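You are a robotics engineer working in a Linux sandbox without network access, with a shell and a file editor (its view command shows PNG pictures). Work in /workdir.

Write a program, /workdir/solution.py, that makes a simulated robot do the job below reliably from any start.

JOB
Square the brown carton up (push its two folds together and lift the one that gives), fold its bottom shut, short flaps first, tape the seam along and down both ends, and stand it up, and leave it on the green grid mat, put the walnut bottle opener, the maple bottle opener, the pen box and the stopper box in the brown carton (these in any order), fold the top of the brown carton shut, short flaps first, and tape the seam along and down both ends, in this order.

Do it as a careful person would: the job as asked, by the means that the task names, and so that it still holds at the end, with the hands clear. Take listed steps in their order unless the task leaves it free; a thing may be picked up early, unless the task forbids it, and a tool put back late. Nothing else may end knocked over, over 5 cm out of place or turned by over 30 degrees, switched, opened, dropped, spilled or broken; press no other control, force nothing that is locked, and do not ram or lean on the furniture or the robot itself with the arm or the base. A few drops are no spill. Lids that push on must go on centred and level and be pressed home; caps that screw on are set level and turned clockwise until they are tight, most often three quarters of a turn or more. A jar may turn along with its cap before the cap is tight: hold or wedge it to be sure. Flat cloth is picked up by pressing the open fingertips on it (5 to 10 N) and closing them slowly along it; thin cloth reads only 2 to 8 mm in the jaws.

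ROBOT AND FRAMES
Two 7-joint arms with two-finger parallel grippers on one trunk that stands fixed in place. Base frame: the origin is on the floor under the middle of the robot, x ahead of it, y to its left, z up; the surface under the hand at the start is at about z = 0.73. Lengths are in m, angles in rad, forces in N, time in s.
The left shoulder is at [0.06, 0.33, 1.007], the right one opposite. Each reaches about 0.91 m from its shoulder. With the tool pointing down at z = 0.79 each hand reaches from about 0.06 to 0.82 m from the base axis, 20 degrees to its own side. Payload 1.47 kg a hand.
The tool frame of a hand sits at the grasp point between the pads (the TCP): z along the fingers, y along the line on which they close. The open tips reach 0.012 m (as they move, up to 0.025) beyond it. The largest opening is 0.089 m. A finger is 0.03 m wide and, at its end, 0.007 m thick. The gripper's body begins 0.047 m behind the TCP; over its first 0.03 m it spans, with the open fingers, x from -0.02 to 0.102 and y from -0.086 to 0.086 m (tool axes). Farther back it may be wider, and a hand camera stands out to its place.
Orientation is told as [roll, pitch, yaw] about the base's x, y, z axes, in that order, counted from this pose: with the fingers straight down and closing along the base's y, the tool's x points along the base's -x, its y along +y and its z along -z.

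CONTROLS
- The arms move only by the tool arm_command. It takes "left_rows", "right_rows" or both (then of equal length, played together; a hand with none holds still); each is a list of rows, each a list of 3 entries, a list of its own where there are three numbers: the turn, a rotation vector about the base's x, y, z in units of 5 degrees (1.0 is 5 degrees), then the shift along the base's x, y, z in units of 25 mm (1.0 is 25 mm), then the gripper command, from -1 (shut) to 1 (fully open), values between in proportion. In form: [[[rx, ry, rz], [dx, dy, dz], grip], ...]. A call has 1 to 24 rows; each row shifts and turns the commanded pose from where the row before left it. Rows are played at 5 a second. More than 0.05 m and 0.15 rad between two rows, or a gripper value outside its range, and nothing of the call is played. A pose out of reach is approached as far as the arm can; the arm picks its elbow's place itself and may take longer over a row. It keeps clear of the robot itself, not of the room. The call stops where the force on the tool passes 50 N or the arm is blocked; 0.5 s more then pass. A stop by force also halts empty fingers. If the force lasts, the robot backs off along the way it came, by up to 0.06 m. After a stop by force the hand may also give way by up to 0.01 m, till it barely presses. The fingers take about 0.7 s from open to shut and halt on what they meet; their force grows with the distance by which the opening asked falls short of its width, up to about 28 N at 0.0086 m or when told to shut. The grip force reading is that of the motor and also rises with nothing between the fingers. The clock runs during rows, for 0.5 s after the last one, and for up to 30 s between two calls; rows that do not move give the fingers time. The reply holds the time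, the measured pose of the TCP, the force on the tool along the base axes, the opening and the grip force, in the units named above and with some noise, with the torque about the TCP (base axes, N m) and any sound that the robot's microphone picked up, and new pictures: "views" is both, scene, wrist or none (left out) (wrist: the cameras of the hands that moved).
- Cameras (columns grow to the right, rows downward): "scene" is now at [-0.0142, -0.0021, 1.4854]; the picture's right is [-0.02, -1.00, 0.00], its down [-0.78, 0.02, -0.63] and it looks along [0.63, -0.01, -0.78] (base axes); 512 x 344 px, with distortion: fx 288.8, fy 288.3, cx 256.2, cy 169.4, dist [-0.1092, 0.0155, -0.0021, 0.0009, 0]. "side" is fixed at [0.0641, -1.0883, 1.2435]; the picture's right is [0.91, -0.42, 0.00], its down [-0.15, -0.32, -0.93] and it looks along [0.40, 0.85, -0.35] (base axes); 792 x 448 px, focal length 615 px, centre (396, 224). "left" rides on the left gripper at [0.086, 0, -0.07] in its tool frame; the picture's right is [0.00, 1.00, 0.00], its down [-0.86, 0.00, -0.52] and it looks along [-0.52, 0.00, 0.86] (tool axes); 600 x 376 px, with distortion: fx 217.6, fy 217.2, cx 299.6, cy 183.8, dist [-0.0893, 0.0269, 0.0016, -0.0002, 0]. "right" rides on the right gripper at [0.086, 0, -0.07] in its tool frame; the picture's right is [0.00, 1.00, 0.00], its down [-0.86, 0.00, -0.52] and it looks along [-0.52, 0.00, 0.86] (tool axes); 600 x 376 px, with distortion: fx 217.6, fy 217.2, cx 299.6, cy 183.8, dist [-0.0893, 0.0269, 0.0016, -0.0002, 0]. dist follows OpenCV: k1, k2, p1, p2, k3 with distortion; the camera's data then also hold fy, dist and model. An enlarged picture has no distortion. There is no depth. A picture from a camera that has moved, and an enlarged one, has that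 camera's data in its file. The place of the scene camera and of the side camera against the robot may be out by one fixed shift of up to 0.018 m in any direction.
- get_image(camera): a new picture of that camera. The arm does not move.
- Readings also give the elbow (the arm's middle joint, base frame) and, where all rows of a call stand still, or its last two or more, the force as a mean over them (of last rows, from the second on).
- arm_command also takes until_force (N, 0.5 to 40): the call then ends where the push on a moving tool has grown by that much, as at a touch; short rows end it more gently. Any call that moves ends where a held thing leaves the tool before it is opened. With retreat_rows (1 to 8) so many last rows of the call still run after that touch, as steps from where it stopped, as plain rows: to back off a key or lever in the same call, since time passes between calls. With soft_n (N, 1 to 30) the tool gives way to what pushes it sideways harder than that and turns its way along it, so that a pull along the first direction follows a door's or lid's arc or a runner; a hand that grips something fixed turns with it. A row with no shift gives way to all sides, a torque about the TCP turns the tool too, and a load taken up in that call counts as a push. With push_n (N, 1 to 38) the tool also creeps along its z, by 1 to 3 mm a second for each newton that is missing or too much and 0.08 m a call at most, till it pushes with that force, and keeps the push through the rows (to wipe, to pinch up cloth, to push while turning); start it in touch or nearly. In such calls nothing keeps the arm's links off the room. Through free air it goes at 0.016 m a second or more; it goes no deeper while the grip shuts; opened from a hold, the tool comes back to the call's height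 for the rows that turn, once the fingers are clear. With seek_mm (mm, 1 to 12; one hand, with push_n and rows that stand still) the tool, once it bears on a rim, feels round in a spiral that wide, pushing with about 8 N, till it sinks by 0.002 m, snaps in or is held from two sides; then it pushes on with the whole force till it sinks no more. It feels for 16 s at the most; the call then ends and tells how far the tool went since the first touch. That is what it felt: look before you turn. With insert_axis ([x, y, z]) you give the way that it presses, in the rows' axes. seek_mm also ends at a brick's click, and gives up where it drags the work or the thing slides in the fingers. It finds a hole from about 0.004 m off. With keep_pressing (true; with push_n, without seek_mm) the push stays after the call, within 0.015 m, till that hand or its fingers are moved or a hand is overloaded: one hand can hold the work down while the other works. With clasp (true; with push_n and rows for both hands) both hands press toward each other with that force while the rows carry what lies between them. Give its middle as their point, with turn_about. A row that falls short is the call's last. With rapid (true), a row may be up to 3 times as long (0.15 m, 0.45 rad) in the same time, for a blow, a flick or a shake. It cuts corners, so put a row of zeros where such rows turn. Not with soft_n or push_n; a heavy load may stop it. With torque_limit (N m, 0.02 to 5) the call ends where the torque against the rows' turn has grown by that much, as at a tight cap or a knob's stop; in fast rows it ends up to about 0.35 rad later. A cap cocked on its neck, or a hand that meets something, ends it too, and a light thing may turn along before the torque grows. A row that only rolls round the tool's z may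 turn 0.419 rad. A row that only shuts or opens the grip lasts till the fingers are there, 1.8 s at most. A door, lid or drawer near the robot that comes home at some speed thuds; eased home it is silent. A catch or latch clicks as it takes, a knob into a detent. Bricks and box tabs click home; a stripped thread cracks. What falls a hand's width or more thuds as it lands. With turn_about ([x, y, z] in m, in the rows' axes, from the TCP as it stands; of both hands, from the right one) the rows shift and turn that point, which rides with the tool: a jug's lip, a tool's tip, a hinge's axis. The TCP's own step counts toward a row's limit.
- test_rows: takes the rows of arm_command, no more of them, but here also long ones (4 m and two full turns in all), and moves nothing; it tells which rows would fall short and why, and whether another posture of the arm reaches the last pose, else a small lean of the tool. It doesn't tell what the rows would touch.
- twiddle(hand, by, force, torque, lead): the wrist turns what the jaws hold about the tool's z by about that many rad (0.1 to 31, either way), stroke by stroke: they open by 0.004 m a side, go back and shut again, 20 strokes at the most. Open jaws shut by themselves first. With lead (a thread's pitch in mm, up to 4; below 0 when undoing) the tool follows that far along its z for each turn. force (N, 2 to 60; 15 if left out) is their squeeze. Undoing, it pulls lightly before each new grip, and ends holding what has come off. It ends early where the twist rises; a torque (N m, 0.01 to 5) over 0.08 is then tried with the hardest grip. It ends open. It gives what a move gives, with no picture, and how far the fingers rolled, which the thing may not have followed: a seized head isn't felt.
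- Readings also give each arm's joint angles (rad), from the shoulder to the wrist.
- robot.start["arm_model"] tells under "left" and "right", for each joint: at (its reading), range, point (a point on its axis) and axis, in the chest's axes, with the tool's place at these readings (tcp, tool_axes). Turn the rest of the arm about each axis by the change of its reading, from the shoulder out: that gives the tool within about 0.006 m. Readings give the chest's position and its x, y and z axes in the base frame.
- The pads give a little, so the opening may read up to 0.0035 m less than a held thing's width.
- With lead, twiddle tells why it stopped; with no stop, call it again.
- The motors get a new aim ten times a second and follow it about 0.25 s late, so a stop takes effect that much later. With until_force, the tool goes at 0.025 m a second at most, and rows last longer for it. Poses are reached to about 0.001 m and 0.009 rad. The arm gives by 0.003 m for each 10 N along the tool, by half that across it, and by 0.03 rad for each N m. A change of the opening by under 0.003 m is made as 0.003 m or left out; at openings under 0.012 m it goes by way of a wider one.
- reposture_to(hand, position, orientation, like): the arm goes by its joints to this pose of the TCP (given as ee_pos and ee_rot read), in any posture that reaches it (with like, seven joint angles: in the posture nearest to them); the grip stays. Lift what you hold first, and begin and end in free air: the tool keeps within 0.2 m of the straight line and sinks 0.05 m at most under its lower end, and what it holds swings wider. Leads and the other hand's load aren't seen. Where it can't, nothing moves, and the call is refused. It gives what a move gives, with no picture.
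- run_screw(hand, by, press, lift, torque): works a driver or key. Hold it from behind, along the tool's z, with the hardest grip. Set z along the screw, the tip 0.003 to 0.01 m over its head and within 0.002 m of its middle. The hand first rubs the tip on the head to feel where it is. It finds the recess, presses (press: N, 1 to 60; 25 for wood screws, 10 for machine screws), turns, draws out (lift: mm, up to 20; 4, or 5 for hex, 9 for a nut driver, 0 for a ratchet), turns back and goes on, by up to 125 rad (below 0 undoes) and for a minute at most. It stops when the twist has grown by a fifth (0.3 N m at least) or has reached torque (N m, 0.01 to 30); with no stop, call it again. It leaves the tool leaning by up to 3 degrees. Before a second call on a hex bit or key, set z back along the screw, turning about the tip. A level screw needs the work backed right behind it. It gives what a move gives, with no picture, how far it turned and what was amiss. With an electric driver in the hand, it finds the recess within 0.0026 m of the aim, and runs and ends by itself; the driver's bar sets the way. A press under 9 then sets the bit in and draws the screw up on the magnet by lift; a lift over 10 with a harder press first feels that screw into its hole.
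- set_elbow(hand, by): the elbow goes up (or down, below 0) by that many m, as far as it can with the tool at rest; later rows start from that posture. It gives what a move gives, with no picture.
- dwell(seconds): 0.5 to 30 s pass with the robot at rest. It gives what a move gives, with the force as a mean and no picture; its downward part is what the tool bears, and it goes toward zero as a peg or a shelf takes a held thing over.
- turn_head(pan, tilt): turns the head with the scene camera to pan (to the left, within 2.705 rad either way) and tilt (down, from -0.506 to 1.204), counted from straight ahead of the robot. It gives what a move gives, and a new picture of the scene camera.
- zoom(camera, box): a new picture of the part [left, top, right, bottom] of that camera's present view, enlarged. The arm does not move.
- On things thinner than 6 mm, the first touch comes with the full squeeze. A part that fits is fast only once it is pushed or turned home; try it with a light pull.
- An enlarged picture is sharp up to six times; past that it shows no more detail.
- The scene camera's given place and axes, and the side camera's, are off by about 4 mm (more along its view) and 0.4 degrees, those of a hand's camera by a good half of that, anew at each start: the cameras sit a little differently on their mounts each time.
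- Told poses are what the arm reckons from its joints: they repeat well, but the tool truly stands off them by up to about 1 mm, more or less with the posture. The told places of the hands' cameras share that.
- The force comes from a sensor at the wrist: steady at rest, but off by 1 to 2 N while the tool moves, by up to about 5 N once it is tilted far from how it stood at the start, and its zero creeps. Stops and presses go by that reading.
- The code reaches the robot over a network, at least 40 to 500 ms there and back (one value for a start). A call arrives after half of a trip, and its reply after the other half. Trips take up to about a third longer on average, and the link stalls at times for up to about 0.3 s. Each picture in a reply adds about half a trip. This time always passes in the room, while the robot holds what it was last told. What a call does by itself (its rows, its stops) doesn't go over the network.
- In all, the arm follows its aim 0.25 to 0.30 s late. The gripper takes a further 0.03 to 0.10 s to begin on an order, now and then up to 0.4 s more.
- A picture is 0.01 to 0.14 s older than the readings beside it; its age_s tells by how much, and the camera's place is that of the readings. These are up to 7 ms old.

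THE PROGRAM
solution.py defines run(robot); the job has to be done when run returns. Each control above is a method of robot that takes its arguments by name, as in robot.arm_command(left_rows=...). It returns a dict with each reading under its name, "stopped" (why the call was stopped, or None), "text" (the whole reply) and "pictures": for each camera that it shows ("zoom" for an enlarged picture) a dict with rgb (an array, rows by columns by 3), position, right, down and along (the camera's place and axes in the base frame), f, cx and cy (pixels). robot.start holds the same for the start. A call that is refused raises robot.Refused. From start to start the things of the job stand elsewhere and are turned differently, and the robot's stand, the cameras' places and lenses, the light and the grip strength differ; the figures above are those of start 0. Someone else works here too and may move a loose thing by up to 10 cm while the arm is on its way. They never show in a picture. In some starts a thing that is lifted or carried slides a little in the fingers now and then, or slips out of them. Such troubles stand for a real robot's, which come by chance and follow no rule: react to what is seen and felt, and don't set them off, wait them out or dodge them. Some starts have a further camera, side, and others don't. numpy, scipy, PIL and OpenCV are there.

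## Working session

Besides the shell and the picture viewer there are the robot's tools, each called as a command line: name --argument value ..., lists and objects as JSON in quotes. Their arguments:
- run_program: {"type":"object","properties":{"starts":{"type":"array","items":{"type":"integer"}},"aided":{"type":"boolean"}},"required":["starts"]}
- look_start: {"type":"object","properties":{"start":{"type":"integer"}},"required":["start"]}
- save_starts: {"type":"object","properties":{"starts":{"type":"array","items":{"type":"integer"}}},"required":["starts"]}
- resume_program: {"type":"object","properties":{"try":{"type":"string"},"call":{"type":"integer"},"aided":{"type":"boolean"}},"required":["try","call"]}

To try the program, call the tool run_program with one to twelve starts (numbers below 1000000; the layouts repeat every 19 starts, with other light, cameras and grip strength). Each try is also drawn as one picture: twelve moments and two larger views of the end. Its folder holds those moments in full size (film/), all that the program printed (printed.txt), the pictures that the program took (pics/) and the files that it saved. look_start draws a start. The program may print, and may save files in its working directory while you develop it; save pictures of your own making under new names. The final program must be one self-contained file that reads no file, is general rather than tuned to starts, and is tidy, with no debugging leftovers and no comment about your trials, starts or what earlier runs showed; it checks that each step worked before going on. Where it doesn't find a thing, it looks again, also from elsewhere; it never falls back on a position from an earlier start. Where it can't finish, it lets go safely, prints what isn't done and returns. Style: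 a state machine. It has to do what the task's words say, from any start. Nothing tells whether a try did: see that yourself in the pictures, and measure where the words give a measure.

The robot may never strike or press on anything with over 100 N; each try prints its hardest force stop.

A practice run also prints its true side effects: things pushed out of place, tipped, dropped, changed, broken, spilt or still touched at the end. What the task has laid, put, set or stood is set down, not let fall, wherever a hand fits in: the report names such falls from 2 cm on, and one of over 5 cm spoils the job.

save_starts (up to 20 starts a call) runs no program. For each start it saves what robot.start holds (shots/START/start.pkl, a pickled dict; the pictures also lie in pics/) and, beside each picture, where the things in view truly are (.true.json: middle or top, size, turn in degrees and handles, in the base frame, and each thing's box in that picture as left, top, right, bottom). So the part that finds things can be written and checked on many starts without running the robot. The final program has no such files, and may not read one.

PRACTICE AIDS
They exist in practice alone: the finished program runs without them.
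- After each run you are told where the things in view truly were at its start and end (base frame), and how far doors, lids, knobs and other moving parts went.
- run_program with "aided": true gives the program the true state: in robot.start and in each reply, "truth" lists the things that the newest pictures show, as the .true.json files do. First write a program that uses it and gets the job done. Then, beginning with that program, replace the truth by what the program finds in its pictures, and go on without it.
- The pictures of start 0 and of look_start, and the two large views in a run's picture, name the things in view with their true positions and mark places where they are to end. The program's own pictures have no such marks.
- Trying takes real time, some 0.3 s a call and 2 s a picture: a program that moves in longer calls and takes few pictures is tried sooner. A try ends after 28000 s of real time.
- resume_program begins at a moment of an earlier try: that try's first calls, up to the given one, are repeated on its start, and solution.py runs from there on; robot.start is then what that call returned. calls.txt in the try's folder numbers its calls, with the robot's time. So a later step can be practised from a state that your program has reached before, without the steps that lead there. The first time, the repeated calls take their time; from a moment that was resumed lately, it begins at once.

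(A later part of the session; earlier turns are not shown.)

```bash
cd /workdir && sed -n 1,330p src/d_job.py
```

```text
# ---------------------------------------------------------------- the job

# Where the job goes on after trouble in a state, and how often.
FALLBACK = {'survey': 'survey', 'make_room': 'review', 'square': 'review', 'upend': 'review', 'overfold': 'review',
            'short_flaps': 'review_flaps', 'long_flaps': 'review_flaps', 'shut': 'review_flaps',
            'take_gun': 'review_gun', 'pick': 'review_goods', 'fetch': 'review_goods', 'stow': 'review_goods'}
RETRIES = 3


class Job:
    """The state machine: each state is a method that returns the name of the next one."""

    def __init__(self, robot):
        self.robot = robot
        self.arms = Arms(robot)
        self.eyes = Eyes(robot, self.arms)
        self.mat = self.box = self.gun = self.gun_home = self.spot = None
        self.goods = {}
        self.upright = False
        self.waiting = list(GOODS)
        self.failures = Counter()

    def step(self, state):
        try:
            return getattr(self, state)()
        except Trouble as trouble:
            print(f'{state}: {trouble}')
            where = state, self.upright, len(self.waiting)
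            self.failures[where] += 1
            return FALLBACK.get(state, 'stop') if self.failures[where] <= RETRIES else 'stop'

    def back_off(self, *hands):
        """Opens the hands a little, draws them straight back and parks them."""
        arms = self.arms
        for hand in hands:
            arms.loads.pop(hand, None)
            arms.sync(hand)
        arms.move(**{hand: [Aim(width=min(arms.width(hand) + 0.02, WIDEST), rows=4)] for hand in hands})
        low = [hand for hand in hands if arms.point[hand][2] < 1.04]
        if low:
            back = {hand: arms.point[hand] - 0.04 * arms.axes[hand][:, 2] for hand in low}
            arms.move(step=0.02, **{hand: [Aim(back[hand]), Aim(vec(*back[hand][:2], max(1.04, back[hand][2])))] for hand in low})
        arms.park(*hands)

    def review(self):
        """Sees how far the carton has been opened and stood up."""
        self.back_off(*HANDS)
        self.box = self.eyes.any_carton(self.mat)
        if self.box.point[2] > TABLE:
            return 'overfold'
        return 'upend' if self.box.shear > 30 else 'make_room'

    def review_flaps(self):
        self.back_off(*HANDS)
        self.box, flaps = self.eyes.standing_carton(self.box, OPEN, (0, 50, 0, 50), HALF_SHUT, camera='any')
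        return 'shut' if min(flaps) > 22 else 'short_flaps'

    def review_gun(self):
        self.back_off('right')
        self.gun = self.eyes.gun(self.gun_home, (0.2, 0.2), 'any')
        return 'take_gun'

    def review_goods(self):
        self.back_off('left')
        self.find_goods()
        return 'pick'

    def see_carton(self, flaps):
        """Finds the standing carton anew, and checks that it is square and that its upper flaps are about as expected."""
        box, seen = self.eyes.standing_carton(self.box, flaps)
        self.box = Place(*box.point, box.yaw)
        if abs(box.shear - 90) > 8 or np.abs(seen - flaps).max() > 25:
            raise Trouble('the carton is not folded as it should be')
        return self.box

    def find_goods(self):
        self.goods = {name: self.eyes.good(name, Place(*self.mat.at(0.05, 0.4, 0), 0), (0.27, 0.3), 'any') for name in self.waiting}

    # -- looking round

    def survey(self):
        """Sees the mat with each hand's camera from both sides, which trues the cameras, and then finds the things."""
        arms, eyes = self.arms, self.eyes
        lane = {'left': 0.05, 'right': -0.3}
        arms.move(**{hand: [Aim(width=WIDEST)] for hand in HANDS})
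        views = []
        for hand in HANDS:
            arms.swing_to(hand, vec(0.45, lane[hand], 1.03), HAND_DOWN, arms.joints(hand))
            views.append(eyes.glance(hand))
        for hand in HANDS:
            arms.swing_to(hand, vec(0.62, lane[hand], 1.03), tool(-EZ, EX), POSTURE['park'][hand])
            views.append(eyes.glance(hand))
        arms.park(*HANDS)
        eyes.face_table()
        self.mat = eyes.calibrate(views)
        self.find_goods()
        self.gun = self.gun_home = eyes.gun(Place(*self.mat.at(0, -0.35, 0), 0), (0.2, 0.16), 'any')
        self.box = Place(*self.mat.at(0, 0.075, 0), 0)
        return 'make_room'

    def obstacles(self):
        shapes = [good_shape(name, place) for name, place in self.goods.items()] + [gun_shape(self.gun_home)]
        return np.vstack([footprint(shape) for shape in shapes])

    def goods_edge(self):
        """The y of the goods' rightmost corner."""
        return min(good_shape(name, place)[0][:, 1].min() for name, place in self.goods.items())

    def work_place(self, slack, z):
        """Where both hands reach the carton best, at most some way before the middle of the mat, and clear of the goods."""
        x, y, _ = self.mat.point
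        return Place(np.clip(0.55, x - slack, x + 0.04),
                     np.clip(-0.15, y - 0.04, min(y + 0.09, self.goods_edge() - 0.145)), z, WORK_YAW)

    # -- squaring

    def make_room(self):
        """Slides the flat carton till there is room for the fingers at both of its folds."""
        arms, mat, obstacles = self.arms, self.mat.point, self.obstacles()
        flat = self.box = self.eyes.flat_carton(self.box, 'any')
        centre = flat.at(0, (FOLD['left'] + FOLD['right']) / 2, 0)

        def moved(x, y, yaw):
            return Place(*(centre + vec(x, y, 0)), flat.yaw + yaw)

        def room(place):
            away = FLAT[1] / 2 + 0.023
            gaps = [clearance(Place(*place.at(0, side * away, 0), place.yaw), (0.1, 0.03), obstacles) for side in (1, -1)]
            return min(*gaps, arms.spare_reach('left', Aim(place.at(0, away, 0.17), HAND_DOWN)))

        def depth(place):
            return prism(place, rectangle(*FLAT), 0, 0)[:, 0].max()

        def merit(slide):
            place = moved(*slide)
            swept = min(clearance(moved(*(share * slide)), FLAT, obstacles) for share in (0.25, 0.5, 0.75, 1))
            if swept < least or depth(place) > deepest or place.point[0] < mat[0] - 0.09:
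                return -1
            return min(room(place), 0.016) - 0.04 * np.linalg.norm(slide[:2]) - 0.0001 * abs(slide[2]) - 0.00005 * abs(place.yaw)

        now = moved(0, 0, 0)
        if room(now) > 0.005:
            return 'square'
        least, deepest = min(0.005, clearance(now, FLAT, obstacles)), max(depth(now), mat[0] + 0.14)
        goal = moved(*max(vec(*product(np.arange(-0.1, 0.045, 0.01), np.arange(-0.08, 0.085, 0.01), range(-16, 17, 4))), key=merit))
        if room(goal) < room(now) + 0.003:
            if room(now) > 0:
                return 'square'
            raise Trouble('there is no room at the folds of the flat carton')
        top = (2 * BOARD + tip_reach(0.08)) * EZ
        arms.go('right', Aim(centre + 0.2 * EZ, tool(-EZ, flat.ex), 0.08), Aim(centre + top + 0.03 * EZ))
        arms.go('right', Aim(centre + top + 0.004 * EZ), step=0.015, rest=3)
        arms.press('right', -EZ, 8, arms.force('right'), 2500, 0.015)
        arms.go('right', Aim(arms.point['right'] + goal.point - centre, tool(-EZ, goal.ex)), step=0.005, swing=0.03)
        arms.shift('right', 0.15 * EZ)
        arms.park('right')
        return 'make_room'

    def square(self):
        arms, mat, flat = self.arms, self.mat.point, self.box
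        for hand in HANDS:
            out = SIDE[hand] * flat.ey
            arms.swing_to(hand, flat.at(0, FOLD[hand], 0.17) + 0.02 * out, tool(-EZ, out), POSTURE['fold'][hand])
        fold = {hand: flat.at(0, FOLD[hand], 0) for hand in HANDS}
        out = {hand: SIDE[hand] * flat.ey for hand in HANDS}
        if apart(flat, self.eyes.flat_carton(flat, 'left')) > 0.012:
            raise Trouble('the flat carton has been moved')
        arms.move(**{hand: [Aim(fold[hand] + 0.021 * out[hand] + 0.08 * EZ, width=0.05)] for hand in HANDS})
        arms.approach(**{hand: [Aim(fold[hand] + 0.021 * out[hand] + 0.025 * EZ)] for hand in HANDS})
        arms.shift('left', -0.003 * out['left'])
        if not arms.shift('right', -0.026 * out['right'], step=0.001, touch=4):
            raise Trouble('the folds were not where they were seen')
        arms.shift('right', -0.005 * out['right'], rest=2)

        contact = vec(-0.015, 0, 0.018)
        axes = dict(arms.axes)
        offset = {hand: arms.point[hand] + axes[hand] @ contact - fold[hand] for hand in HANDS}
        corner = flat.at(0, -0.11, 0)
        stage = vec(np.clip(0.54, mat[0] - 0.08, mat[0] + 0.02),
                    min(self.goods_edge() - 0.065, max(0.0, mat[1] + 0.11)) - 0.22, TABLE)

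        def hold(opened, raised, lean, carried):
            """Both hands at the folds, with the carton opened and its front wall raised about their corner."""
            yaw = turn(EZ, -flat.yaw * carried)
            along, pivot = yaw @ flat.ey, corner + (stage - corner) * carried
            left = pivot + yaw @ offset['left'] + 0.22 * (cos(raised) * along + sin(raised) * EZ)
            right = pivot + yaw @ offset['right'] + 0.15 * (sin(opened - raised) * EZ - cos(opened - raised) * along)
            left_axes, right_axes = turn(np.cross(EZ, along), lean) @ yaw @ axes['left'], yaw @ axes['right']
            return Aim(left - left_axes @ contact, left_axes), Aim(right - right_axes @ contact, right_axes)

        keys = vec([0, 0, 0, 0], [30, 30, 4, 0], [38, 38, 6, 0.1], [60, 40, 10, 0.6], [90, 45, 10, 1],
                   [115, 52, 10, 1], [105, 42, 14, 1], [98, 25, 22, 1], [95, 8, 24, 1])
        for begin, end in zip(keys, keys[1:]):
            count = int(np.abs((end - begin) * [1, 1, 1, 40]).max() / 2.5) + 1
            left, right = zip(*(hold(*key) for key in np.linspace(begin, end, count + 1)[1:]))
            arms.move(left=left, right=right)
        arms.shift('right', -0.06 * EY, step=0.004)
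        arms.shift('left', 0.025 * EY, step=0.003)
        arms.move(left=[Aim(arms.point['left'] + vec(0, 0.03, 0.12)), Aim(arms.point['left'] + vec(-0.05, 0.12, 0.25))],
                  right=[Aim(arms.point['right'] + vec(0, -0.03, 0.08)), Aim(arms.point['right'] + vec(0, -0.1, 0.15))])
        arms.park('right')
        self.box = Place(stage[0], stage[1] + 0.11, TABLE, 0, 60)
        return 'upend'

    def upend(self):
        """Takes the lying carton by its upper bottom flap and stands it on its top flaps."""
        arms = self.arms
        box = self.eyes.lying_carton(self.box)
        hinge = box.at(-HALF_HIGH, 0.04 - HALF_WIDE * cos(box.shear), 0.15 * sin(box.shear) + 0.005)

        def pitched(degrees):
            return box.axes @ turn(EY, degrees) @ turn(EZ, -45) @ tool(EX, -EY)

        flap = hinge + box.axes @ vec(-0.064, 0, 0.003)
        raised = hinge + box.axes @ turn(EY, 25) @ vec(-0.064, 0, 0)
        ahead = pitched(25)[:, 2]
        arms.swing_to('left', flap - 0.07 * ahead + 0.12 * EZ, pitched(25), POSTURE['upend'])
        arms.go('left', Aim(flap - 0.06 * ahead, width=0.08), Aim(flap), step=0.02)
        arms.go('left', *(Aim(flap + (raised - flap) * k, width=0.08 * (1 - k), rows=2) for k in (0.25, 0.5, 0.75, 1)),
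                rest=4)
        x = 0.06 + max(self.mat.point[0] - 0.085, min(box.point[0], 0.55)) - box.point[0]
        y = 0.07 - HALF_WIDE * cos(box.shear)
        arms.go('left', Aim(raised + 0.02 * box.ex + 0.07 * EZ, pitched(45)), Aim(box.at(x - 0.02, y, 0.27), pitched(80)),
                Aim(box.at(x + 0.005, y, 0.27), pitched(100)), step=0.01, swing=0.05)
        arms.go('left', Aim(box.at(x + 0.005, y, 0.249)), Aim(box.at(x, y, 0.239), pitched(90)), step=0.005, swing=0.05)
        arms.go('left', Aim(width=0.04, rows=4), Aim(box.at(x, y + 0.05, 0.30)), Aim(box.at(x - 0.05, y + 0.25, 0.33)), step=0.025)
        centre = box.at(x - HALF_WIDE * sin(box.shear), y - 0.04, ON_FLAPS - TABLE)
        self.box = Place(*centre, box.yaw, box.shear)
        return 'overfold'

    def overfold(self):
        """Bends the upright creases past square, so that they stay so, and sets the carton at the work place."""
        arms = self.arms
        box, _ = self.eyes.standing_carton(self.box, OPEN)

        def hold(place, lift):
            axes = turn(EZ, place.shear - 90) @ leaning(place.ex, -place.ex, 15)
            return {hand: Aim(place.at(0, SIDE[hand] * HALF_LONG, 0.101 + lift), axes) for hand in HANDS}

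        for hand, aim in hold(box, 0.085).items():
            arms.swing_to(hand, aim.point, aim.axes, POSTURE['pinch'][hand])
        arms.move(step=0.02, **{hand: [Aim(width=0.05, rows=2), aim, Aim(width=0, rows=5)] for hand, aim in hold(box, 0).items()})
        work = self.work_place(0.06, box.point[2])
        near = box.point - 0.02 * EX
        keys = [hold(box, 0.01)] + [hold(Place(*near, box.yaw, shear), 0.01) for shear in (140, 90)]
        keys += [hold(Place(*(near + (work.point - near) * k), box.yaw + (work.yaw - box.yaw) * k), 0.01)
                 for k in np.linspace(0.2, 1, 5)]
        arms.move(step=0.015, swing=0.06, **{hand: [key[hand] for key in keys] for hand in HANDS})
        arms.move(step=0.005, **{hand: [aim, Aim(width=0.04, rows=4)] for hand, aim in hold(work, 0).items()})
        arms.move(step=0.02, **{hand: [aim] for hand, aim in hold(work, 0.06).items()})
        self.box = work
        return 'short_flaps'

    # -- flaps

    def short_flaps(self):
        """Folds both short flaps against each other; the right hand's open fingers end holding both down."""
        arms = self.arms
        box = self.see_carton(OPEN)

        def on_flap(side, x, angle, radius, gap):
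            """A point over the outer face of a short flap."""
            gap += BOARD / 2
            return box.at(x, side * (HALF_LONG - radius * sin(angle) + gap * cos(angle)),
                          HALF_HIGH - 0.004 + radius * cos(angle) + gap * sin(angle))

        def left(angle, radius=0.0, gap=0.0):
            lean = np.interp(angle, [40, 90], [20, 38])
            axes = leaning(box.ey, box.ey, lean)
            tip = on_flap(1, 0.018, angle, radius + 0.041, gap + FINGER_HALF * abs(cos(angle + lean)))
            return Aim(tip - tip_reach(0) * axes[:, 2], axes, 0)

        def right(angle, radius=0.0, gap=0.0):
            tip = on_flap(-1, 0.018, angle, radius + np.interp(angle, [0, 55, 90], [0.047, 0.056, 0.067]), gap)
            return Aim(tip + WIDEST / 2 * box.ey + tip_reach(WIDEST) * EZ, tool(-EZ, box.ex), WIDEST)

        arms.wind('left', Aim(box.at(0.018, HALF_LONG + 0.06, 0.19), left(0).axes, 0))
        arms.wind('right', right(0, 0.1, 0.015))
        arms.move(left=[left(0, 0.06, 0.02)], right=[right(0, 0.065, 0.015)])
        arms.move(left=[left(0, 0, 0.015)], right=[right(0, 0, 0.015)], step=0.02)
        both = np.linspace(0, 55, 12)
        arms.move(left=[left(a) for a in both], right=[right(a) for a in both])
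        arms.go('left', *(left(a) for a in np.linspace(60, 96, 8)))
        arms.go('right', *(right(a) for a in np.linspace(60, 93, 8)), rest=2)
        arms.go('left', Aim(arms.point['left'] + 0.02 * EZ + 0.01 * box.ey), Aim(box.at(0.0, HALF_LONG + 0.06, 0.15)), step=0.02)
        return 'long_flaps'

    def crease(self, hand, angle, back=0.0, lift=0.0, width=None):
        """A hand at the end of a long flap: the left hand takes the near one, the right hand the far one."""
        side, box = SIDE[hand], self.box
        roll = turn(box.ey, side * angle)
        axes = roll @ leaning(side * box.ey, side * box.ey, 57)
        point = box.at(-side * HALF_WIDE, side * 0.106, HALF_HIGH) + roll @ (0.064 * EZ)
        return Aim(point - back * axes[:, 2] + lift * EZ, axes, width)

    def long_flaps(self):
        """Creases each long flap with a pinch, then shuts both with the left hand's fingers astride the seam."""
        arms, box = self.arms, self.box
        for hand in HANDS:
            if hand == 'right':
                arms.go(hand, Aim(arms.point[hand] + 0.11 * EZ), self.crease(hand, 18, 0.0, 0.06, 0.07), step=0.03)
            arms.go(hand, self.crease(hand, 18, 0.015, 0.05, 0.07), self.crease(hand, 18), Aim(width=0, rows=5), step=0.02)
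            arms.go(hand, *(self.crease(hand, angle) for angle in np.linspace(22, 68, 11)))
        arms.move(**{hand: [self.crease(hand, angle) for angle in np.linspace(63, 42, 5)] for hand in HANDS})
        arms.move(step=0.02, **{hand: [Aim(width=0.03, rows=3), self.crease(hand, 42, 0.08)] for hand in HANDS})
        arms.move(**{hand: [Aim(box.at(0, SIDE[hand] * 0.24, 0.2), leaning(box.ex, SIDE[hand] * box.ey, 20))] for hand in HANDS})
        return 'shut'

    def shut(self):
        arms = self.arms
        box = self.see_carton(HALF_SHUT)
        axes = leaning(-box.ey, box.ey, 40)

        def astride(angle, lift=0.0):
            width = min(WIDEST, 2 * (HALF_WIDE - 0.057 * sin(angle) + BOARD / 2 * cos(angle)))
            tips = box.at(0, 0.075, HALF_HIGH + 0.057 * cos(angle) + BOARD / 2 * sin(angle) + lift)
            return Aim(tips - axes @ vec(-0.015, 0, tip_reach(width)), axes, width)

        arms.go('left', Aim(box.at(0, 0.2, 0.2), axes, WIDEST), astride(36, 0.04), rest=2)
        free = arms.force('left')
        arms.go('left', astride(36), *(astride(angle) for angle in np.linspace(40, 90, 13)), astride(90, -0.007), step=0.015, rest=2)
        arms.press('left', -EZ, 16, free, 1800, 0.015)
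        return 'take_gun'

    # -- tape

    def gun_grasp(self, gun, lift=0.0, width=None):
        return Aim(gun.at(*GUN_GRASP) + lift * EZ, gun.axes @ GUN_HOLD, width)
```

```bash
cd /workdir && sed -n 330,600p src/d_job.py; cat dev.py; cat tools/lg
```

```text
        return Aim(gun.at(*GUN_GRASP) + lift * EZ, gun.axes @ GUN_HOLD, width)

    def roller(self, along, over, tilt):
        """The right hand's pose that puts the roller at a place in the seam's plane, with the handle leaning ahead."""
        box = self.box
        gun = turn(-box.ex, tilt) @ np.column_stack([-EZ, -box.ey, -box.ex])
        point = box.at(0, along, HALF_HIGH + BOARD / 2 + over)
        return Aim(point + gun @ (GUN_GRASP - GUN_ROLLER), gun @ GUN_HOLD)

    def gun_ready(self):
        """The pose between the gun's place and the carton, with the wrist already bent back."""
        near = self.roller(-0.26, 0, -40)
        return Aim(vec(0.62, near.point[1], 1.1), turn(EZ, -38) @ near.axes)

    def take_gun(self):
        arms = self.arms
        above = self.gun_grasp(self.gun, 0.16)
        arms.go('right', Aim(vec(above.point[0] - 0.05, min(above.point[1], self.box.point[1] - 0.28), 1.05)))
        arms.swing_to('right', above.point, above.axes, POSTURE['gun'])
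        gun = self.eyes.gun(self.gun, camera='right')
        arms.go('right', self.gun_grasp(gun, 0.12, 0.05), self.gun_grasp(gun, 0.06), step=0.02)
        arms.approach(right=[self.gun_grasp(gun)])
        arms.grasp('right', GUN, 0.018, 0.028)
        arms.go('right', self.gun_grasp(gun, 0.1), step=0.02)
        ready = self.gun_ready()
        arms.go('right', Aim(vec(0.58, ready.point[1], 1.0)))
        arms.swing_to('right', ready.point, ready.axes, POSTURE['tape'])
        return 'first_end'

    def first_end(self):
        arms, box = self.arms, self.box
        wall = -(HALF_LONG + BOARD / 2 + ROLLER_RADIUS)
        arms.go('right', self.roller(wall - 0.03, -0.03, -40), step=0.03)
        arms.go('right', self.roller(wall - 0.008, -0.038, -40), step=0.01, rest=3)
        free = arms.force('right')
        pressed = wall - 0.008 + arms.press('right', box.ey, 4.6, free, 900, 0.03)
        edge = pressed - 0.006
        arms.go('right', self.roller(edge + 0.004, -0.002, -25), self.roller(edge + 0.0025, 0.008, -20),
                self.roller(edge + 0.0055, 0.016, -10), self.roller(edge + 0.03, 0.016, 10), step=0.005, swing=0.1, rest=3)
        self.free = arms.force('right')
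        self.ride = 0.016 - arms.press('right', -EZ, 5.5, self.free, 3000, 0.014)
        self.edge = edge
        arms.go('right', self.roller(-0.04, self.ride, 10), step=0.005)
        return 'seam'

    def seam(self):
        arms, box = self.arms, self.box
        arms.shift('left', 0.025 * EZ, step=0.005)
        arms.go('left', Aim(box.at(0, 0.25, 0.17)), Aim(vec(0.55, 0.33, 1.2), leaning(-box.ey, box.ey, 10), 0.045))
        far = self.edge + 2 * (HALF_LONG + BOARD / 2 + ROLLER_RADIUS)
        path = [self.roller(along, self.ride - 0.002 * sin(tilt) ** 2, tilt)
                for along, tilt in zip(np.linspace(-0.04, far - 0.022, 16), np.linspace(10, 65, 16))]
        arms.go('right', *path[1:], step=0.009, rest=2)
        self.far = far
        return 'last_end'

    def last_end(self):
        arms, box, far = self.arms, self.box, self.far
        back = unit(box.ey - box.ex)
        axes = leaning(-back, back, 17)
        tips = box.at(0, 0, HALF_HIGH + BOARD / 2) - axes @ vec(-FINGER_HALF, 0, tip_reach(0.045))
        arms.go('left', Aim(box.at(0, 0.2, 0.31), axes), Aim(box.at(0, 0.07, 0.21)), Aim(tips + 0.05 * EZ), Aim(tips + 0.004 * EZ), rest=3)
        arms.press('left', -EZ, 13, arms.force('left'), 1500, 0.028)
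        return 'down_end'

    def down_end(self):
        arms, box, far = self.arms, self.box, self.far
        arms.go('right', self.roller(far - 0.012, self.ride - 0.002, 66), self.roller(far - 0.004, 0.004, 67),
                self.roller(far - 0.001, -0.003, 68), self.roller(far - 0.001, -0.01, 70), step=0.003, rest=3)
        wall = far - 0.001 - arms.press('right', -box.ey, 5.2, self.free, 900, 0.016)
        arms.go('right', self.roller(wall, -0.044, 70), step=0.005, rest=2)
        for tilt in (50, 41, 37, 32):
            arms.go('right', self.roller(wall + max(0.0, 0.0273 * sin(66 - tilt) - 0.012), -0.044, tilt), swing=0.06, rest=2)
            if tilt < 45 and arms.heard('snap'):
                break
        else:
            raise Trouble('the tape was not cut')
        arms.go('right', self.roller(wall + 0.03, -0.04, tilt), self.roller(wall + 0.035, 0.03, 60), step=0.015)
        return 'put_gun'

    def put_gun(self):
        arms, box = self.arms, self.box
        arms.shift('left', 0.03 * EZ, step=0.01)
        arms.go('left', Aim(box.at(0, 0.07, 0.21)), Aim(box.at(0, 0.2, 0.31)), Aim(vec(0.5, 0.33, 1.2)))
        arms.go('right', self.roller(0.05, 0.07, 40), self.roller(-0.1, 0.07, 0), self.gun_ready())
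        above = self.gun_grasp(self.gun_home, 0.22)
        arms.swing_to('right', above.point, above.axes, POSTURE['gun'])
        arms.go('right', self.gun_grasp(self.gun_home, 0.02), step=0.03, rest=2)
        arms.go('right', self.gun_grasp(self.gun_home, -0.006), step=0.003, touch=3)
        arms.release('right', 0.05)
        arms.go('right', self.gun_grasp(self.gun_home, 0.2), step=0.03)
        self.gun = self.gun_home
        return 'finish' if self.upright else 'turn_over'

    # -- standing the carton up

    def clasp(self, place, roll, gap):
        """Both hands' fingertips at the end walls of the carton, which is rolled about its length."""
        aims, rolled = {}, turn(place.ey, roll)
        for hand, level in zip(HANDS, (110, 40)):
            pitch = np.interp(roll, [0, level, 180], [22, 0, -54])
            out = SIDE[hand] * place.ey
            axes = rolled @ tool(-cos(pitch) * out - sin(pitch) * EZ, EZ)
            away = HALF_LONG + BOARD / 2 + FINGER_HALF * abs(sin(pitch)) + gap
            over = -0.01 + np.sign(pitch) * FINGER_HALF * (1 - cos(pitch))
            aims[hand] = Aim(place.point + away * out + over * rolled[:, 2] - tip_reach(0.06) * axes[:, 2], axes, 0.06)
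        return aims

    def turn_keys(self, box, work, gap):
        air, down = vec(work.point[0] - 0.03, work.point[1], 0.92), work.point + 0.001 * EZ
        keys = [(box.point + 0.025 * EZ, box.yaw, 0)] + [(air, work.yaw, roll) for roll in range(10, 181, 10)]
        keys += [(down + 0.03 * EZ, work.yaw, 180), (down, work.yaw, 180)]
        return [self.clasp(Place(*point, yaw), roll, gap) for point, yaw, roll in keys]

    def turn_over(self):
        arms = self.arms
        box = self.see_carton(SHUT)
        for hand, aim in self.clasp(box, 0, 0.06).items():
            arms.swing_to(hand, aim.point + 0.1 * EZ, aim.axes, POSTURE['clasp'][hand])
        near = self.clasp(box, 0, 0.05), self.clasp(box, 0, 0.008)
        arms.move(step=0.025, rest=2, **{hand: [key[hand] for key in near] for hand in HANDS})
        free = {hand: arms.force(hand) for hand in HANDS}
        for gap in np.arange(-0.002, -0.016, -0.002):
            arms.move(step=0.004, rest=2, **{hand: [aim] for hand, aim in self.clasp(box, 0, gap).items()})
            if min(SIDE[hand] * box.ey @ (arms.force(hand) - free[hand]) for hand in HANDS) > 7:
                break
        else:
            raise Trouble('the carton was not between the hands')
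        self.box = self.work_place(0.042, TABLE + HALF_HIGH + 0.002)
        keys = self.turn_keys(box, self.box, gap)
        arms.move(step=0.015, swing=0.1, **{hand: [key[hand] for key in keys[:-1]] for hand in HANDS})
        arms.move(step=0.005, **{hand: [keys[-1][hand]] for hand in HANDS})
        arms.move(step=0.003, **{hand: [aim] for hand, aim in self.clasp(self.box, 180, 0.01).items()})
        arms.move(**{hand: [Aim(aim.point + 0.02 * EZ), Aim(aim.point + 0.22 * EZ)]
                     for hand, aim in self.clasp(self.box, 180, 0.04).items()})
        self.upright = True
        arms.park(*HANDS)
        return 'pick'

    # -- filling

    def grip_on(self, name, place, way, pitch, roll):
        """The left hand's pose round a good, with its camera toward one of the good's ends."""
        good = GOODS[name]
        _, wide, high = good.size
        ahead = way * place.ex
        axes = turn(ahead, roll) @ leaning(ahead, -ahead, pitch)
        lowest = max(0.003, high - 0.02 - 0.03 * sin(pitch) - wide * abs(sin(roll)))
        level = lowest + FINGER_HALF * sin(pitch) + (wide / 2 + 0.007) * abs(sin(roll))
        tips = vec(*place.point[:2], TABLE + level) + good.offset * ahead
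        return Aim(tips - tip_reach(wide) * axes[:, 2], axes, wide + 0.022)

    def room_at_carton(self, aim):
        """The gap between the standing carton and a hand in a pose."""
        half = aim.width / 2 + 0.0415
        corners = vec(*([x, y, -0.06] for x in (-0.02, 0.02) for y in (-half, half)),
                      [0.102, 0.025, -0.07], [0.102, -0.025, -0.07], [-0.0625, 0, -0.115], [0, 0.052, -0.12], [0, -0.052, -0.12])
        seen = np.abs(self.box.local(aim.point + corners @ aim.axes.T)[:, :2]) - (HALF_WIDE, HALF_LONG)
        return seen.max(axis=1).min() - 0.005

    def best_grip(self, name, place, pitches, rolls):
        """The way, pitch and roll of the plainest grip that the arm reaches, or None."""
        back = unit((self.arms.chain['left'].points[1] - place.point) * (1, 1, 0))

        def merit(choice):
            aim = self.grip_on(name, place, *choice)
            if self.arms.spare_reach('left', aim) < 0.005 or choice[0] * place.ex @ back > cos(35):
                return -np.inf
            return (1000 * min(self.room_at_carton(aim), 0.012) + 100 * min(self.arms.spare_reach('left', aim), 0.04)
                    - 0.5 * abs(choice[2]) - 0.1 * choice[1] - choice[0] * place.ex @ back)

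        choice = max(product((1, -1), pitches, rolls), key=merit)
        return None if merit(choice) == -np.inf else choice

    def pick(self):
        arms, name = self.arms, self.waiting[0]
        place = self.goods[name]
        choice = self.best_grip(name, place, [GOODS[name].pitch], (0, 7, -7))
        direct = choice is not None and (place is self.spot or self.room_at_carton(self.grip_on(name, place, *choice)) > 0)
        if not direct:
            choice = self.best_grip(name, place, (15, 25, 35, 45), (0, 7, -7, 14, -14))
        if choice is None:
            raise Trouble(f'the {name} is out of reach')
        grip = self.grip_on(name, place, *choice)
        arms.swing_to('left', self.over(grip), grip.axes, POSTURE['fill'])
        arms.go('left', Aim(grip.point - 0.12 * grip.axes[:, 2], width=grip.width))
        seen = self.eyes.good(name, place, camera='left')
        if apart(seen, place) > 0.02:
            raise Trouble(f'the {name} has been moved')
        place = self.goods[name] = Place(*seen.point, place.yaw + (seen.yaw - place.yaw + 90) % 180 - 90)
        grip = self.grip_on(name, place, *choice)
        arms.go('left', Aim(grip.point - 0.06 * grip.axes[:, 2], grip.axes), step=0.02)
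        arms.approach(left=[grip])
        arms.grasp('left', name, GOODS[name].size[2] - 0.004, GOODS[name].size[1] + 0.004)
        self.held = grip.axes.T @ (vec(*place.point[:2], TABLE) - grip.point)
        self.spot = self.spot or place
        self.choice = choice
        arms.go('left', Aim(grip.point + 0.03 * EZ - 0.01 * grip.axes[:, 2]), Aim(self.over(grip)), step=0.025)
        return 'stow' if direct else 'fetch'

    def over(self, grip):
        """A point in free air over a grip."""
        back = unit((self.arms.chain['left'].points[1] - grip.point) * (1, 1, 0))
        return grip.point - 0.1 * grip.axes[:, 2] + 0.11 * EZ + 0.04 * back

    def hub(self):
        """A point in free air beside the carton."""
        return vec(self.box.point[0] - 0.03, self.box.point[1] + 0.33, 0.98)

    def set_down(self, point):
        arms = self.arms
        arms.go('left', Aim(point + 0.008 * EZ), step=0.015, rest=2)
        arms.go('left', Aim(point - 0.008 * EZ), step=0.002, touch=2.5)
        arms.release('left', arms.width('left') + 0.009)

    def fetch(self):
        """Lays a good that was out of easy reach where the first one lay."""
        arms, name = self.arms, self.waiting[0]
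        way, pitch, _ = self.choice
        place = Place(*self.spot.point, self.spot.yaw + (0 if way * self.spot.ex @ vec(0.9, -0.4, 0) > 0 else 180))
        grip = self.grip_on(name, place, way, pitch, 0)
        arms.swing_to('left', self.over(grip), grip.axes, POSTURE['fill'])
        arms.go('left', Aim(grip.point + 0.08 * EZ))
        self.set_down(grip.point)
        arms.go('left', Aim(grip.point - 0.06 * grip.axes[:, 2]), Aim(self.over(grip)), step=0.025)
        self.goods[name] = self.spot = place
        return 'pick'

    def stow(self):
        arms, name = self.arms, self.waiting[0]
        good = GOODS[name]
        arms.swing_to('left', self.hub(), leaning(-self.box.ey, self.box.ey, 30), POSTURE['fill'])
        box = self.see_carton(OPEN)

        def axes(pitch, roll):
            return turn(box.ey, roll) @ leaning(-box.ey, box.ey, pitch)

        under = sum(other.size[2] for key, other in GOODS.items()
                    if key not in self.waiting and other.berth[1] * good.berth[1] > 0)
        level = -HALF_HIGH + 1.5 * BOARD + under + good.size[1] / 2 * abs(sin(good.roll))
        berth = axes(good.pitch, good.roll)
        down = box.at(*good.berth, level) - berth @ self.held
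        along = min(0.02, box.local(down)[1])
        way_in = [Aim(box.at(0, along, 0.205), axes(30, 0)), Aim(box.at(0, along, 0.105), axes(max(17, good.pitch), 0)),
                  Aim(down + 0.03 * EZ, berth)]
        arms.go('left', way_in[0])
        arms.go('left', *way_in[1:], step=0.015, swing=0.06)
        self.set_down(down)
        arms.go('left', Aim(arms.point['left'] - 0.012 * berth[:, 2]), *way_in[::-1], step=0.015, swing=0.06)
        arms.go('left', Aim(self.hub()))
        self.waiting.pop(0)
        if self.waiting:
            return 'pick'
        arms.park('left')
        return 'short_flaps'

    def finish(self):
        self.arms.park('right')
        return 'stop'


def run(robot):
    job, state = Job(robot), 'survey'
    while state != 'stop':
        state = job.step(state)
"""development harness: logging, truth, state save/restore"""
import sys,os,pickle,json,time,traceback; sys.path.insert(0,'/workdir')
import numpy as np, main as M, lib
from main import *
np.set_printoptions(precision=4,suppress=True,linewidth=220)
CAMS=pickle.load(open('/workdir/shots/0/start.pkl','rb'))
LO,HI=np.array(CAMS['arm_model']['left']['range']).T
SHOWQ=False
class Spy:
    """wraps the robot: counts calls, keeps the truth, logs"""
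    def __init__(s,robot,n0=0):
        s._r=robot; s.start=robot.start; s.Refused=robot.Refused; s.n=n0; s.truth={}; s.seen=set(); s.last=robot.start; s.note(robot.start); s.showq=SHOWQ; s.at={}; s.job=None; s.goods=False; s.prev=None; s.log=open('log.txt','w')
    def note(s,r):
        if r.get('truth'): s.seen={t['name'] for t in r['truth']}
        for t in r.get('truth') or []: s.truth[t['name']]=t
        if 'left_ee_pos' in r: s.last=r
    def moved(s):
        """loose things that changed place, and the place of held things in the hand"""
        o=''; job=s.job
        for n in(*GOODS,'red tape gun','green grid mat'):
            if n not in s.seen: continue
            t=s.truth[n]; p=np.array(t.get('centre',t.get('top'))); hand=None
            for h,(name,_) in (job.arms.loads.items() if job else()):
                if name in n: hand=h
            if hand:
                R=Rotation.from_euler('xyz',s.last[hand+'_ee_rot']).as_matrix()@HAND_DOWN; p=R.T@(p-s.last[hand+'_ee_pos'])
            k=(hand,p,t['yaw']); old=s.at.get(n)
            if old is None or old[0]!=hand or np.linalg.norm(old[1]-p)>(0.003 if hand else 0.005) or (not hand and abs((old[2]-k[2]+90)%180-90)>4):
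                s.at[n]=k
                if old: o+=f" [{n.split()[-2] if 'gun' in n else n[:3]} {'in' if hand else 'at'} {np.round(p*1000).astype(int).tolist()}{'' if hand else ' y%.0f t%s'%(t['yaw'],t.get('tilt'))}]"
        return o
    def ang(s):
        T=s.truth
        if 'brown carton' not in T: return ''
        a=' '.join(''.join(w[0] for w in n.split()[2:])[:2]+'%d'%t['now']+('' if n in s.seen else '?') for n,t in sorted(T.items()) if 'now' in t and t['now'] and not n.endswith(('back wall','right wall')) and abs(t['now'])>2.5)
        if s.goods and T['brown carton']['centre'][2]<0.79 and 'pen box' in T:
            c=T['brown carton']; B=Place(*c['centre'],c['yaw']+90)
            for n in GOODS:
                d=B.axes.T@(np.array(T[n]['centre'])-B.at(-0.077,0,-0.05))
                if abs(d[0])<0.08 and abs(d[1])<0.12 and n in s.seen: a+=f" {n[:3]}{np.round(d*1000).astype(int).tolist()}/{(T[n]['yaw']-B.yaw+45)%90-45:.0f}/{T[n].get('tilt')}"
        c=T['brown carton']; a+=' c%s y%s t%s'%(c['centre'],c['yaw'],c['tilt']); k=a.replace('?',''); same=k==getattr(s,'prev',None); s.prev=k; return '' if same else a
    def __getattr__(s,name):
        f=getattr(s._r,name)
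        def call(**k):
            s.n+=1
            try: r=f(**k)
            except s.Refused as e:
                print(s.n,name,'REFUSED',e,file=s.log,flush=True); raise
            s.note(r)
            if name in('arm_command','reposture_to','set_elbow'):
                fr=sys._getframe(1)
                while fr.f_back and not isinstance(fr.f_locals.get('self'),M.Job) and fr.f_code.co_filename.endswith('main.py'): fr=fr.f_back
                o=f"{s.n} {fr.f_code.co_name}:{fr.f_lineno} t{r['clock']:.0f}"
                for h in HANDS:
                    if not(h+'_rows' in k or k.get('hand')==h):
                        if np.linalg.norm(r[h+'_ft_force'])>3: o+=f" {h[0]}{np.linalg.norm(r[h+'_ft_force']):.0f}N"
                    else:
                        q=np.array(r[h+'_joint angles']); m=np.minimum(q-LO,HI-q)
                        o+=f" {h[0].upper()}{np.round(r[h+'_ee_pos'],3).tolist()} F{np.round(r[h+'_ft_force'],1).tolist()} w{r[h+'_gripper_width']*1000:.0f}".replace(', ',' ')
                        if m.min()<0.25: o+=f' !J{m.argmin()+1}={q[m.argmin()]:.2f}'
                        if (name=='reposture_to' and k.get('hand')==h) or (s.showq and h+'_rows' in k): o+=(' q'+str(np.round(q,1).tolist())+' e'+str(np.round(r[h+'_elbow'],2).tolist())).replace(', ',' ')
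                ex=[l[:260] if 'reach' in l else l[:90] for l in r['text'].split('\n') if l and not l.startswith(('clock','left_','right_','chest','head','left joints','right joints'))]
                print(o,s.ang()+s.moved(),*ex,file=s.log,flush=True)
            return r
        return call
def tplace(t,flip=False):
    yaw=t['yaw']+(90 if t['size'][1]>t['size'][0] else 0)
    return Place(*t['centre'],yaw)
def true_place(T,name):
    try:
        if name in GOODS: return tplace(T[name])
        if name==GUN: return Place(*T['red tape gun']['centre'],T['red tape gun']['yaw'])
        t=T['brown carton']; sh=T['brown carton left wall']['now']
        if name!='standing carton': return Place(*t['centre'][:2],TABLE,t['yaw']+90,sh)
        l,r=(np.array(T[f'brown carton {h} wall']['centre']) for h in HANDS)
        if (l-r)[1]<0: l,r=r,l
        d=l-r; return Place(*(l+r)/2,np.degrees(np.arctan2(d[1],d[0]))-90,sh)
    except KeyError: return None
RealEyes=M.Eyes
class TruthEyes(RealEyes):
    """the real eyes, with every look saved and compared with the truth"""
    def view(s,camera,picture):
        v=RealEyes.view(s,camera,picture); v.rec=dict(camera=camera,picture=picture,balls=s.arms.balls(camera),white=v.white,fault=s.faults[camera]); s.recs=getattr(s,'recs',[])+[v.rec]; return v
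    def calibrate(s,views):
        m=RealEyes.calibrate(s,views); t=s.robot.truth.get('green grid mat'); pickle.dump(dict(views=s.recs,truth=s.robot.truth),open('v_cal.pkl','wb')); s.recs=[]
        print('   cal',np.round((m.point-t['top'])[:2]*1000,1) if t else m.point,round(m.yaw,2),{c[0]:np.round(f*1000,1).tolist() for c,f in s.faults.items()},file=s.robot.log); return m
    def seek(s,name,views,guess,*a,**k):
        r=None; s.recs=[]
        try: r=RealEyes.seek(s,name,views,guess,*a,**k); return r
        finally:
            t=true_place(s.robot.truth,name); pickle.dump(dict(name=name,views=s.recs,guess=guess,true=t,truth=s.robot.truth,got=r),open(f'v{s.robot.n:03d}_{name.split()[0]}.pkl','wb'))
            o='none' if r is None else f"q{r.score:.2f} {np.round(r.form).astype(int).tolist()} "+(f"at {np.round(r.place.point[:2],3)} {r.place.yaw:.0f}" if t is None else f"err {np.round((r.place.point-t.point)[:2]*1000,1)} {(r.place.yaw-t.yaw+90)%180-90:.1f} sh{t.shear:.0f}")
            print('   see',name,s.recs[-1]['camera'] if s.recs else '',len(s.recs),o,file=s.robot.log,flush=True); s.recs=[]
def snap(job,name,pt=None,rad=0.2,cam='side'):
    pt=job.box.point+0.04*EZ if pt is None else pt
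    c=CAMS['pictures'][cam]; u=lib.proj(c,pt); d=(pt-c['position'])@c['along']; k=c['f']*rad/d; H,W=c['rgb'].shape[:2]
    try: lib.save(job.robot.zoom(camera=cam,box=[int(b) for b in(max(0,u[0]-k*W/H),max(0,u[1]-k),min(W,u[0]+k*W/H),min(H,u[1]+k))])['pictures']['zoom'],name)
    except job.robot.Refused: pass
SKIP=('robot','arms','eyes')
def drive(robot,resume=None,state='survey',until='stop',truth=True,snaps=True,after=None,force=None,patch=None):
    mem=pickle.load(open(resume,'rb')) if resume else None
    spy=Spy(robot,mem['n'] if mem else 0)
    M.Eyes=TruthEyes
    if mem: spy.start=dict(mem['start'],**{k:v for k,v in robot.start.items() if k!='pictures'}); spy.start.update({k:v for k,v in mem['reading'].items() if k not in robot.start})
    job=spy.job=M.Job(spy)
    if mem:
        job.__dict__.update(mem['job']); job.arms.point,job.arms.axes,job.arms.opening,job.arms.loads=mem['arms']; state=mem['state']; spy.truth={**mem['truth'],**spy.truth}
        job.eyes.__dict__.update(mem.get('eyes',{})); state=force or state; job.__dict__.update(patch or {})
    t0=time.time(); M.print=lambda *a:(print('!!',*a),print('!!',*a,file=spy.log))
    try:
        while True:
            pickle.dump(dict(n=spy.n,state=state,job={k:v for k,v in job.__dict__.items() if k not in SKIP},arms=(job.arms.point,job.arms.axes,job.arms.opening,job.arms.loads),truth=spy.truth,
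                eyes={k:v for k,v in job.eyes.__dict__.items() if k not in('robot','r','arms','recs')},
                reading={k:v for k,v in job.arms.reading.items() if k!='pictures'},start={k:v for k,v in spy.start.items() if k!='pictures'}),open(f'm{spy.n:03d}_{state}.pkl','wb'))
            if state in(until,'stop'): break
            print(f'{spy.n}:{state}',end=' '); print('==',state,file=spy.log)
            old=state; nf=job.failures.total(); state=job.step(state)
            if (snaps or job.failures.total()>nf) and job.box is not None: snap(job,f's{spy.n:03d}_{old}')
        if after: after(job)
    except Trouble as e:
        print('TROUBLE',e); print('TROUBLE',e,file=spy.log); snap(job,'s999',job.mat.point+0.15*EZ,0.3)
    except Exception: traceback.print_exc(file=sys.stdout)
    spy.log.close(); print('real',round(time.time()-t0))
    return job
#!/bin/bash
# print log of the last (or given) run, optionally from a pattern on
d=${D:-$(ls -d /workdir/runs/* | tail -1)}
if [ -n "$1" ]; then sed -n "/== $1/,\$p" $d/log.txt | cut -c1-${W:-220}; else cut -c1-${W:-220} $d/log.txt; fi
```

```bash
cd /workdir && cat tools/dry.py tools/plan.py tmp/q3.py; cat solution.py; ls runs | tail -5; nproc
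```

```text
"""kinematic dry run with min-norm tracking: spare reach and joint limits per state"""
import sys,json,os; sys.path.insert(0,'/workdir/tools')
from layouts import things
from plan import *
from dev import tplace
import dev
class Fake:
    class Refused(Exception): pass
    def __init__(s,S,T):
        s.start=S; s.r={k:v for k,v in S.items() if k!='pictures'}; s.r.update(stopped=None,text='heard: rip snap',truth=list(T.values())); s.pose={h:(np.array(S[h+'_ee_pos']),HAND_DOWN) for h in HANDS}; s.q={h:np.array(S[h+'_joint angles']) for h in HANDS}; s.bad={}; s.state=''; s.n=0
    def where(s):
        fr=sys._getframe(1)
        while not isinstance(fr.f_locals.get('self'),M.Job): fr=fr.f_back
        return fr
    def note(s,k,v):
        fr=s.where(); J=fr.f_locals['self']; k=f"{s.state}{(J.waiting+['end'])[0][:3] if s.state in('stow','pick','fetch') else '^'*J.upright}:{fr.f_lineno} {k}"; s.bad[k]=min(s.bad.get(k,9),v)
    def put(s,h,p,R,seed=None):
        s.pose[h]=p,R; sp=REACH-np.linalg.norm(p-WRIST*R[:,2]-CH[h].points[1])
        if sp<0.008: s.note(h[0]+'reach',sp)
        q=track(h,[Aim(p,R)],s.q[h],0.03)[-1] if seed is None else CH[h].solve(p,R,np.array(seed),ease=False)
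        if q is None:
            if sp>0.008: s.note(h[0]+'STALL',0)
        else:
            s.q[h]=q; m=np.minimum(q-CH[h].low,CH[h].high-q)
            if m.min()<0.02: s.note(h[0]+f'J{m.argmin()+1}',m.min())
        s.r[h+'_ee_pos']=p; s.r[h+'_ee_rot']=Rotation.from_matrix(R@HAND_DOWN).as_euler('xyz'); s.r[h+'_joint angles']=s.q[h]
    def arm_command(s,**k):
        fr=s.where(); J=fr.f_locals['self']
        for h in HANDS:
            p,R=s.pose[h]; rows=k.get(h+'_rows',[])
            for i,(t,d,g) in enumerate(rows):
                assert np.linalg.norm(d)<=2.0001 and np.linalg.norm(t)*5*DEG<=0.1501,(fr.f_lineno,t,d)
                p=p+np.array(d)*0.025; R=turn(t,5)@R
                if i%2==1 or i==len(rows)-1: s.put(h,p,R)
                s.r[h+'_gripper_width']=max((g+1)/2*WIDEST,{'left':0.04 if s.state in('pick','stow','fetch') else 0.003,'right':0.022 if s.state in('take_gun','first_end','seam','last_end','down_end','put_gun') else 0.003}[h])
            out=unit((s.pose[h][0]-s.pose[HANDS[h=='left']][0])); s.r[h+'_ft_force']=out*(s.n if s.state=='turn_over' else 0)
        s.n+=3*(s.state=='turn_over'); guard=False; f=sys._getframe(1)
        while f: guard|=f.f_code.co_name=='approach'; f=f.f_back
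        s.r['stopped']='touch' if 'until_force' in k and not guard else None
        return dict(s.r)
    def reposture_to(s,hand,position,orientation,like):
        s.swings=getattr(s,'swings',0)+1; q0=s.q[hand]; s.put(hand,np.array(position),Rotation.from_euler('xyz',orientation).as_matrix()@HAND_DOWN,like); s.r['stopped']=None
        p=np.array([CH[hand].forward(q0+(s.q[hand]-q0)*k)[0] for k in np.linspace(0,1,11)]); a,b=p[0],p[-1]
        t=np.clip((p-a)@(b-a)/((b-a)@(b-a)+1e-9),0,1); d=np.linalg.norm(p-a-t[:,None]*(b-a),axis=1).max(); sink=min(a[2],b[2])-p[:,2].min()
        J=s.where().f_locals['self']; b=J.box
        if b is not None:
            lie=b.point[2]<0.74; top=(0.745 if s.state in('make_room','square') else 0.87) if lie else b.point[2]+(0.05 if s.state in('take_gun','put_gun','turn_over','finish','check_tape') and not(s.state=='turn_over' and J.upright) else 0.124)
            half=vec(0.125,0.2) if lie else vec(0.08,0.16 if b.shear<80 else 0.115); worst=9
            for k in np.linspace(0,1,15):
                t,R=CH[hand].forward(q0+(s.q[hand]-q0)*k)[:2]
                parts=[(0,0.04,0.015,0.012),(0,-0.04,0.015,0.012),(0,0.06,-0.055,0.025),(0,-0.06,-0.055,0.025),(0,0,-0.1,0.06),(0.085,0,-0.08,0.035),(0,0,-0.2,0.06)]
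                if hand in J.arms.loads: parts+=[(-0.196,0.034,0,0.03),(-0.09,0,0,0.06),(0.1,0,0,0.015)] if hand=='right' else[(0.075,0,0.02,0.02),(-0.075,0,0.02,0.02)]
                for x in parts:
                    w=t+R@x[:3]; o=np.r_[np.abs(b.local(w)[:2])-half,w[2]-top]; worst=min(worst,np.linalg.norm(np.maximum(o,0))-x[3],w[2]-x[3]-0.77)
            if worst<0.025: s.note(hand[0]+'CLOSE',worst)
        if d>0.2: s.note(hand[0]+'swing',0.2-d)
        if sink>0.05: s.note(hand[0]+'sink',0.05-sink)
        return dict(s.r)
GUNS=json.load(open('/workdir/tools/guns.json'))
def dry(n):
    T=things(n); r=Fake(pickle.load(open(f'/workdir/shots/{n}/start.pkl','rb')),T); m=T['green grid mat']['top']; t=T['brown carton']
    class E:
        def __init__(s,*a): s.first=True
        def __getattr__(s,k): return lambda *a,**kw:None
        def calibrate(s,v): return Place(*m,0)
        def good(s,name,guess,span=None,*a,**k): return tplace(T[name]) if span and span[0]>0.2 else guess
        def gun(s,*a,**k): return Place(*GUNS[str(n)])
        def flat_carton(s,guess,*a):
            if s.first: s.first=False; return Place(*t['centre'][:2],TABLE,t['yaw']+90)
            return guess
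        def lying_carton(s,guess): return guess
        def standing_carton(s,guess,*a,**k): return guess,np.array(a[0])
        def in_hand(s,hand,name,hold): return hold
        def tape_run(s,*a,**k): return 0.04
    os.chdir('/workdir/tmp'); spy=dev.Spy(r)
    M.Eyes=E; M.Arms.press=lambda s,*a:0.008; j=spy.job=M.Job(spy); st='survey'; seq=[]
    try:
        while st!='stop':
            r.state=st; old=st; st=getattr(j,st)()
            if old==st=='make_room': st='square'; seq.append('drag')
            if st=='fetch': seq.append('fetch '+j.waiting[0][:3])
    except Trouble as e: seq.append(f'TROUBLE {r.state} {e}')
    print(n,np.round(j.box.point[:2],3),r.swings,seq,'; '.join(f'{k} {v:.3f}' for k,v in r.bad.items() if ' lJ' not in k and ' rJ' not in k or '-v' in sys.argv),flush=True)
if __name__=='__main__':
    for n in (list(map(int,[a for a in sys.argv[1:] if a!='-v'])) or range(19)): dry(n)
"""offline IK checks with the program's own Chain"""
import sys; sys.path.insert(0,'/workdir')
import pickle, numpy as np, main as M
from main import *
np.set_printoptions(precision=2,suppress=True,linewidth=200)
S=pickle.load(open('/workdir/shots/0/start.pkl','rb'))
class R:
    start=S
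    Refused=Exception
def job(box=None):
    j=M.Job(R); j.box=box; return j
CH=job().arms.chain
def elbow(h,q):
    c=CH[h]; T=Rotation.from_rotvec(c.axes*(q-c.zero)[:,None]).as_matrix(); Rm,s=np.eye(3),np.zeros(3); P=[]
    for p,t in zip(c.points,T):
        P.append(Rm@p+s); s,Rm=s+Rm@(p-t@p),Rm@t
    return P
def follow(h,aims,seed,show=1):
    q=np.array(seed,float)
    for i,a in enumerate(aims):
        n=CH[h].solve(a.point,a.axes,q)
        if n is None: print(' none',a.point); continue
        q=n
        if i%show==0 or i==len(aims)-1: print(' ',a.point,q,'room %.2f'%CH[h].room(q),'e',elbow(h,q)[3],'w',elbow(h,q)[5])
    return q
def track(h,aims,q,step=0.01):
    """min-norm tracking as the robot does it; returns the joints at each small step (None at the end if it stalls)"""
    c=CH[h]; q=np.array(q,float); out=[q]; p0,R0=c.forward(q)[:2]
    for a in aims:
        p1=p0 if a.point is None else a.point; R1=R0 if a.axes is None else a.axes
        w=turn_vector(R1@R0.T); n=int(max(np.linalg.norm(p1-p0)/step,np.linalg.norm(w)/0.04))+1
        for k in np.arange(1,n+1)/n:
            p,Rm=p0+(p1-p0)*k,Rotation.from_rotvec(w*k).as_matrix()@R0
            for it in range(12):
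                t,r,J,_=c.forward(q); e=np.r_[p-t,0.3*turn_vector(Rm@r.T)]
                if np.linalg.norm(e)<1e-4: break
                free=np.ones(7)
                for _ in range(3):
                    Jf=J*free; dq=Jf.T@np.linalg.solve(Jf@Jf.T+1e-5*np.eye(6),e)
                    hit=((q>=c.high-1e-6)&(dq>0))|((q<=c.low+1e-6)&(dq<0))
                    if not hit.any(): break
                    free[hit]=0
                q=np.clip(q+dq*min(1,0.3/np.abs(dq).max()),c.low,c.high)
            else:
                if np.linalg.norm(e)>3e-3: return out+[None]
            out.append(q)
        p0,R0=p1,R1
    return out
def manifold(h,q,n=40,ds=0.1):
    c=CH[h]; p,Rm=c.forward(np.array(q))[:2]; res=[]
    for sg in(-1,1):
        x=np.array(q,float); prev=None; part=[]
        for i in range(n):
            v=np.linalg.svd(c.forward(x)[2])[2][-1]; v=v*(np.sign(v@prev) if prev is not None else sg*np.sign(v[0])); prev=v
            x=c.solve(p,Rm,x+ds*v,ease=False)
            if x is None or c.room(x)<0.01: break
            part.append(x)
        res=part[::-1]+[np.array(q)] if sg<0 else res+part
    return res
import sys; sys.path.insert(0,'/workdir/tools')
import dry; from dry import *
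orig=M.Arms.swing_to
def sw(s,hand,point,axes,like,splits=3):
    st=s.robot._r.state
    if st in sys.argv[2:]: print('  '*(3-splits),st,hand[0],point,'from',s.joints(hand),'like',np.array(like),'->',s.chain[hand].solve(point,axes,np.array(like)))
    return orig(s,hand,point,axes,like,splits)
M.Arms.swing_to=sw; np.set_printoptions(precision=2)
dry(int(sys.argv[1]))
import sys; sys.path.insert(0,'/workdir')
from dev import *
def run(robot):
    drive(robot,snaps=False)
044_start7
045_start2
046_start2
047_start26
047_start29
2
```

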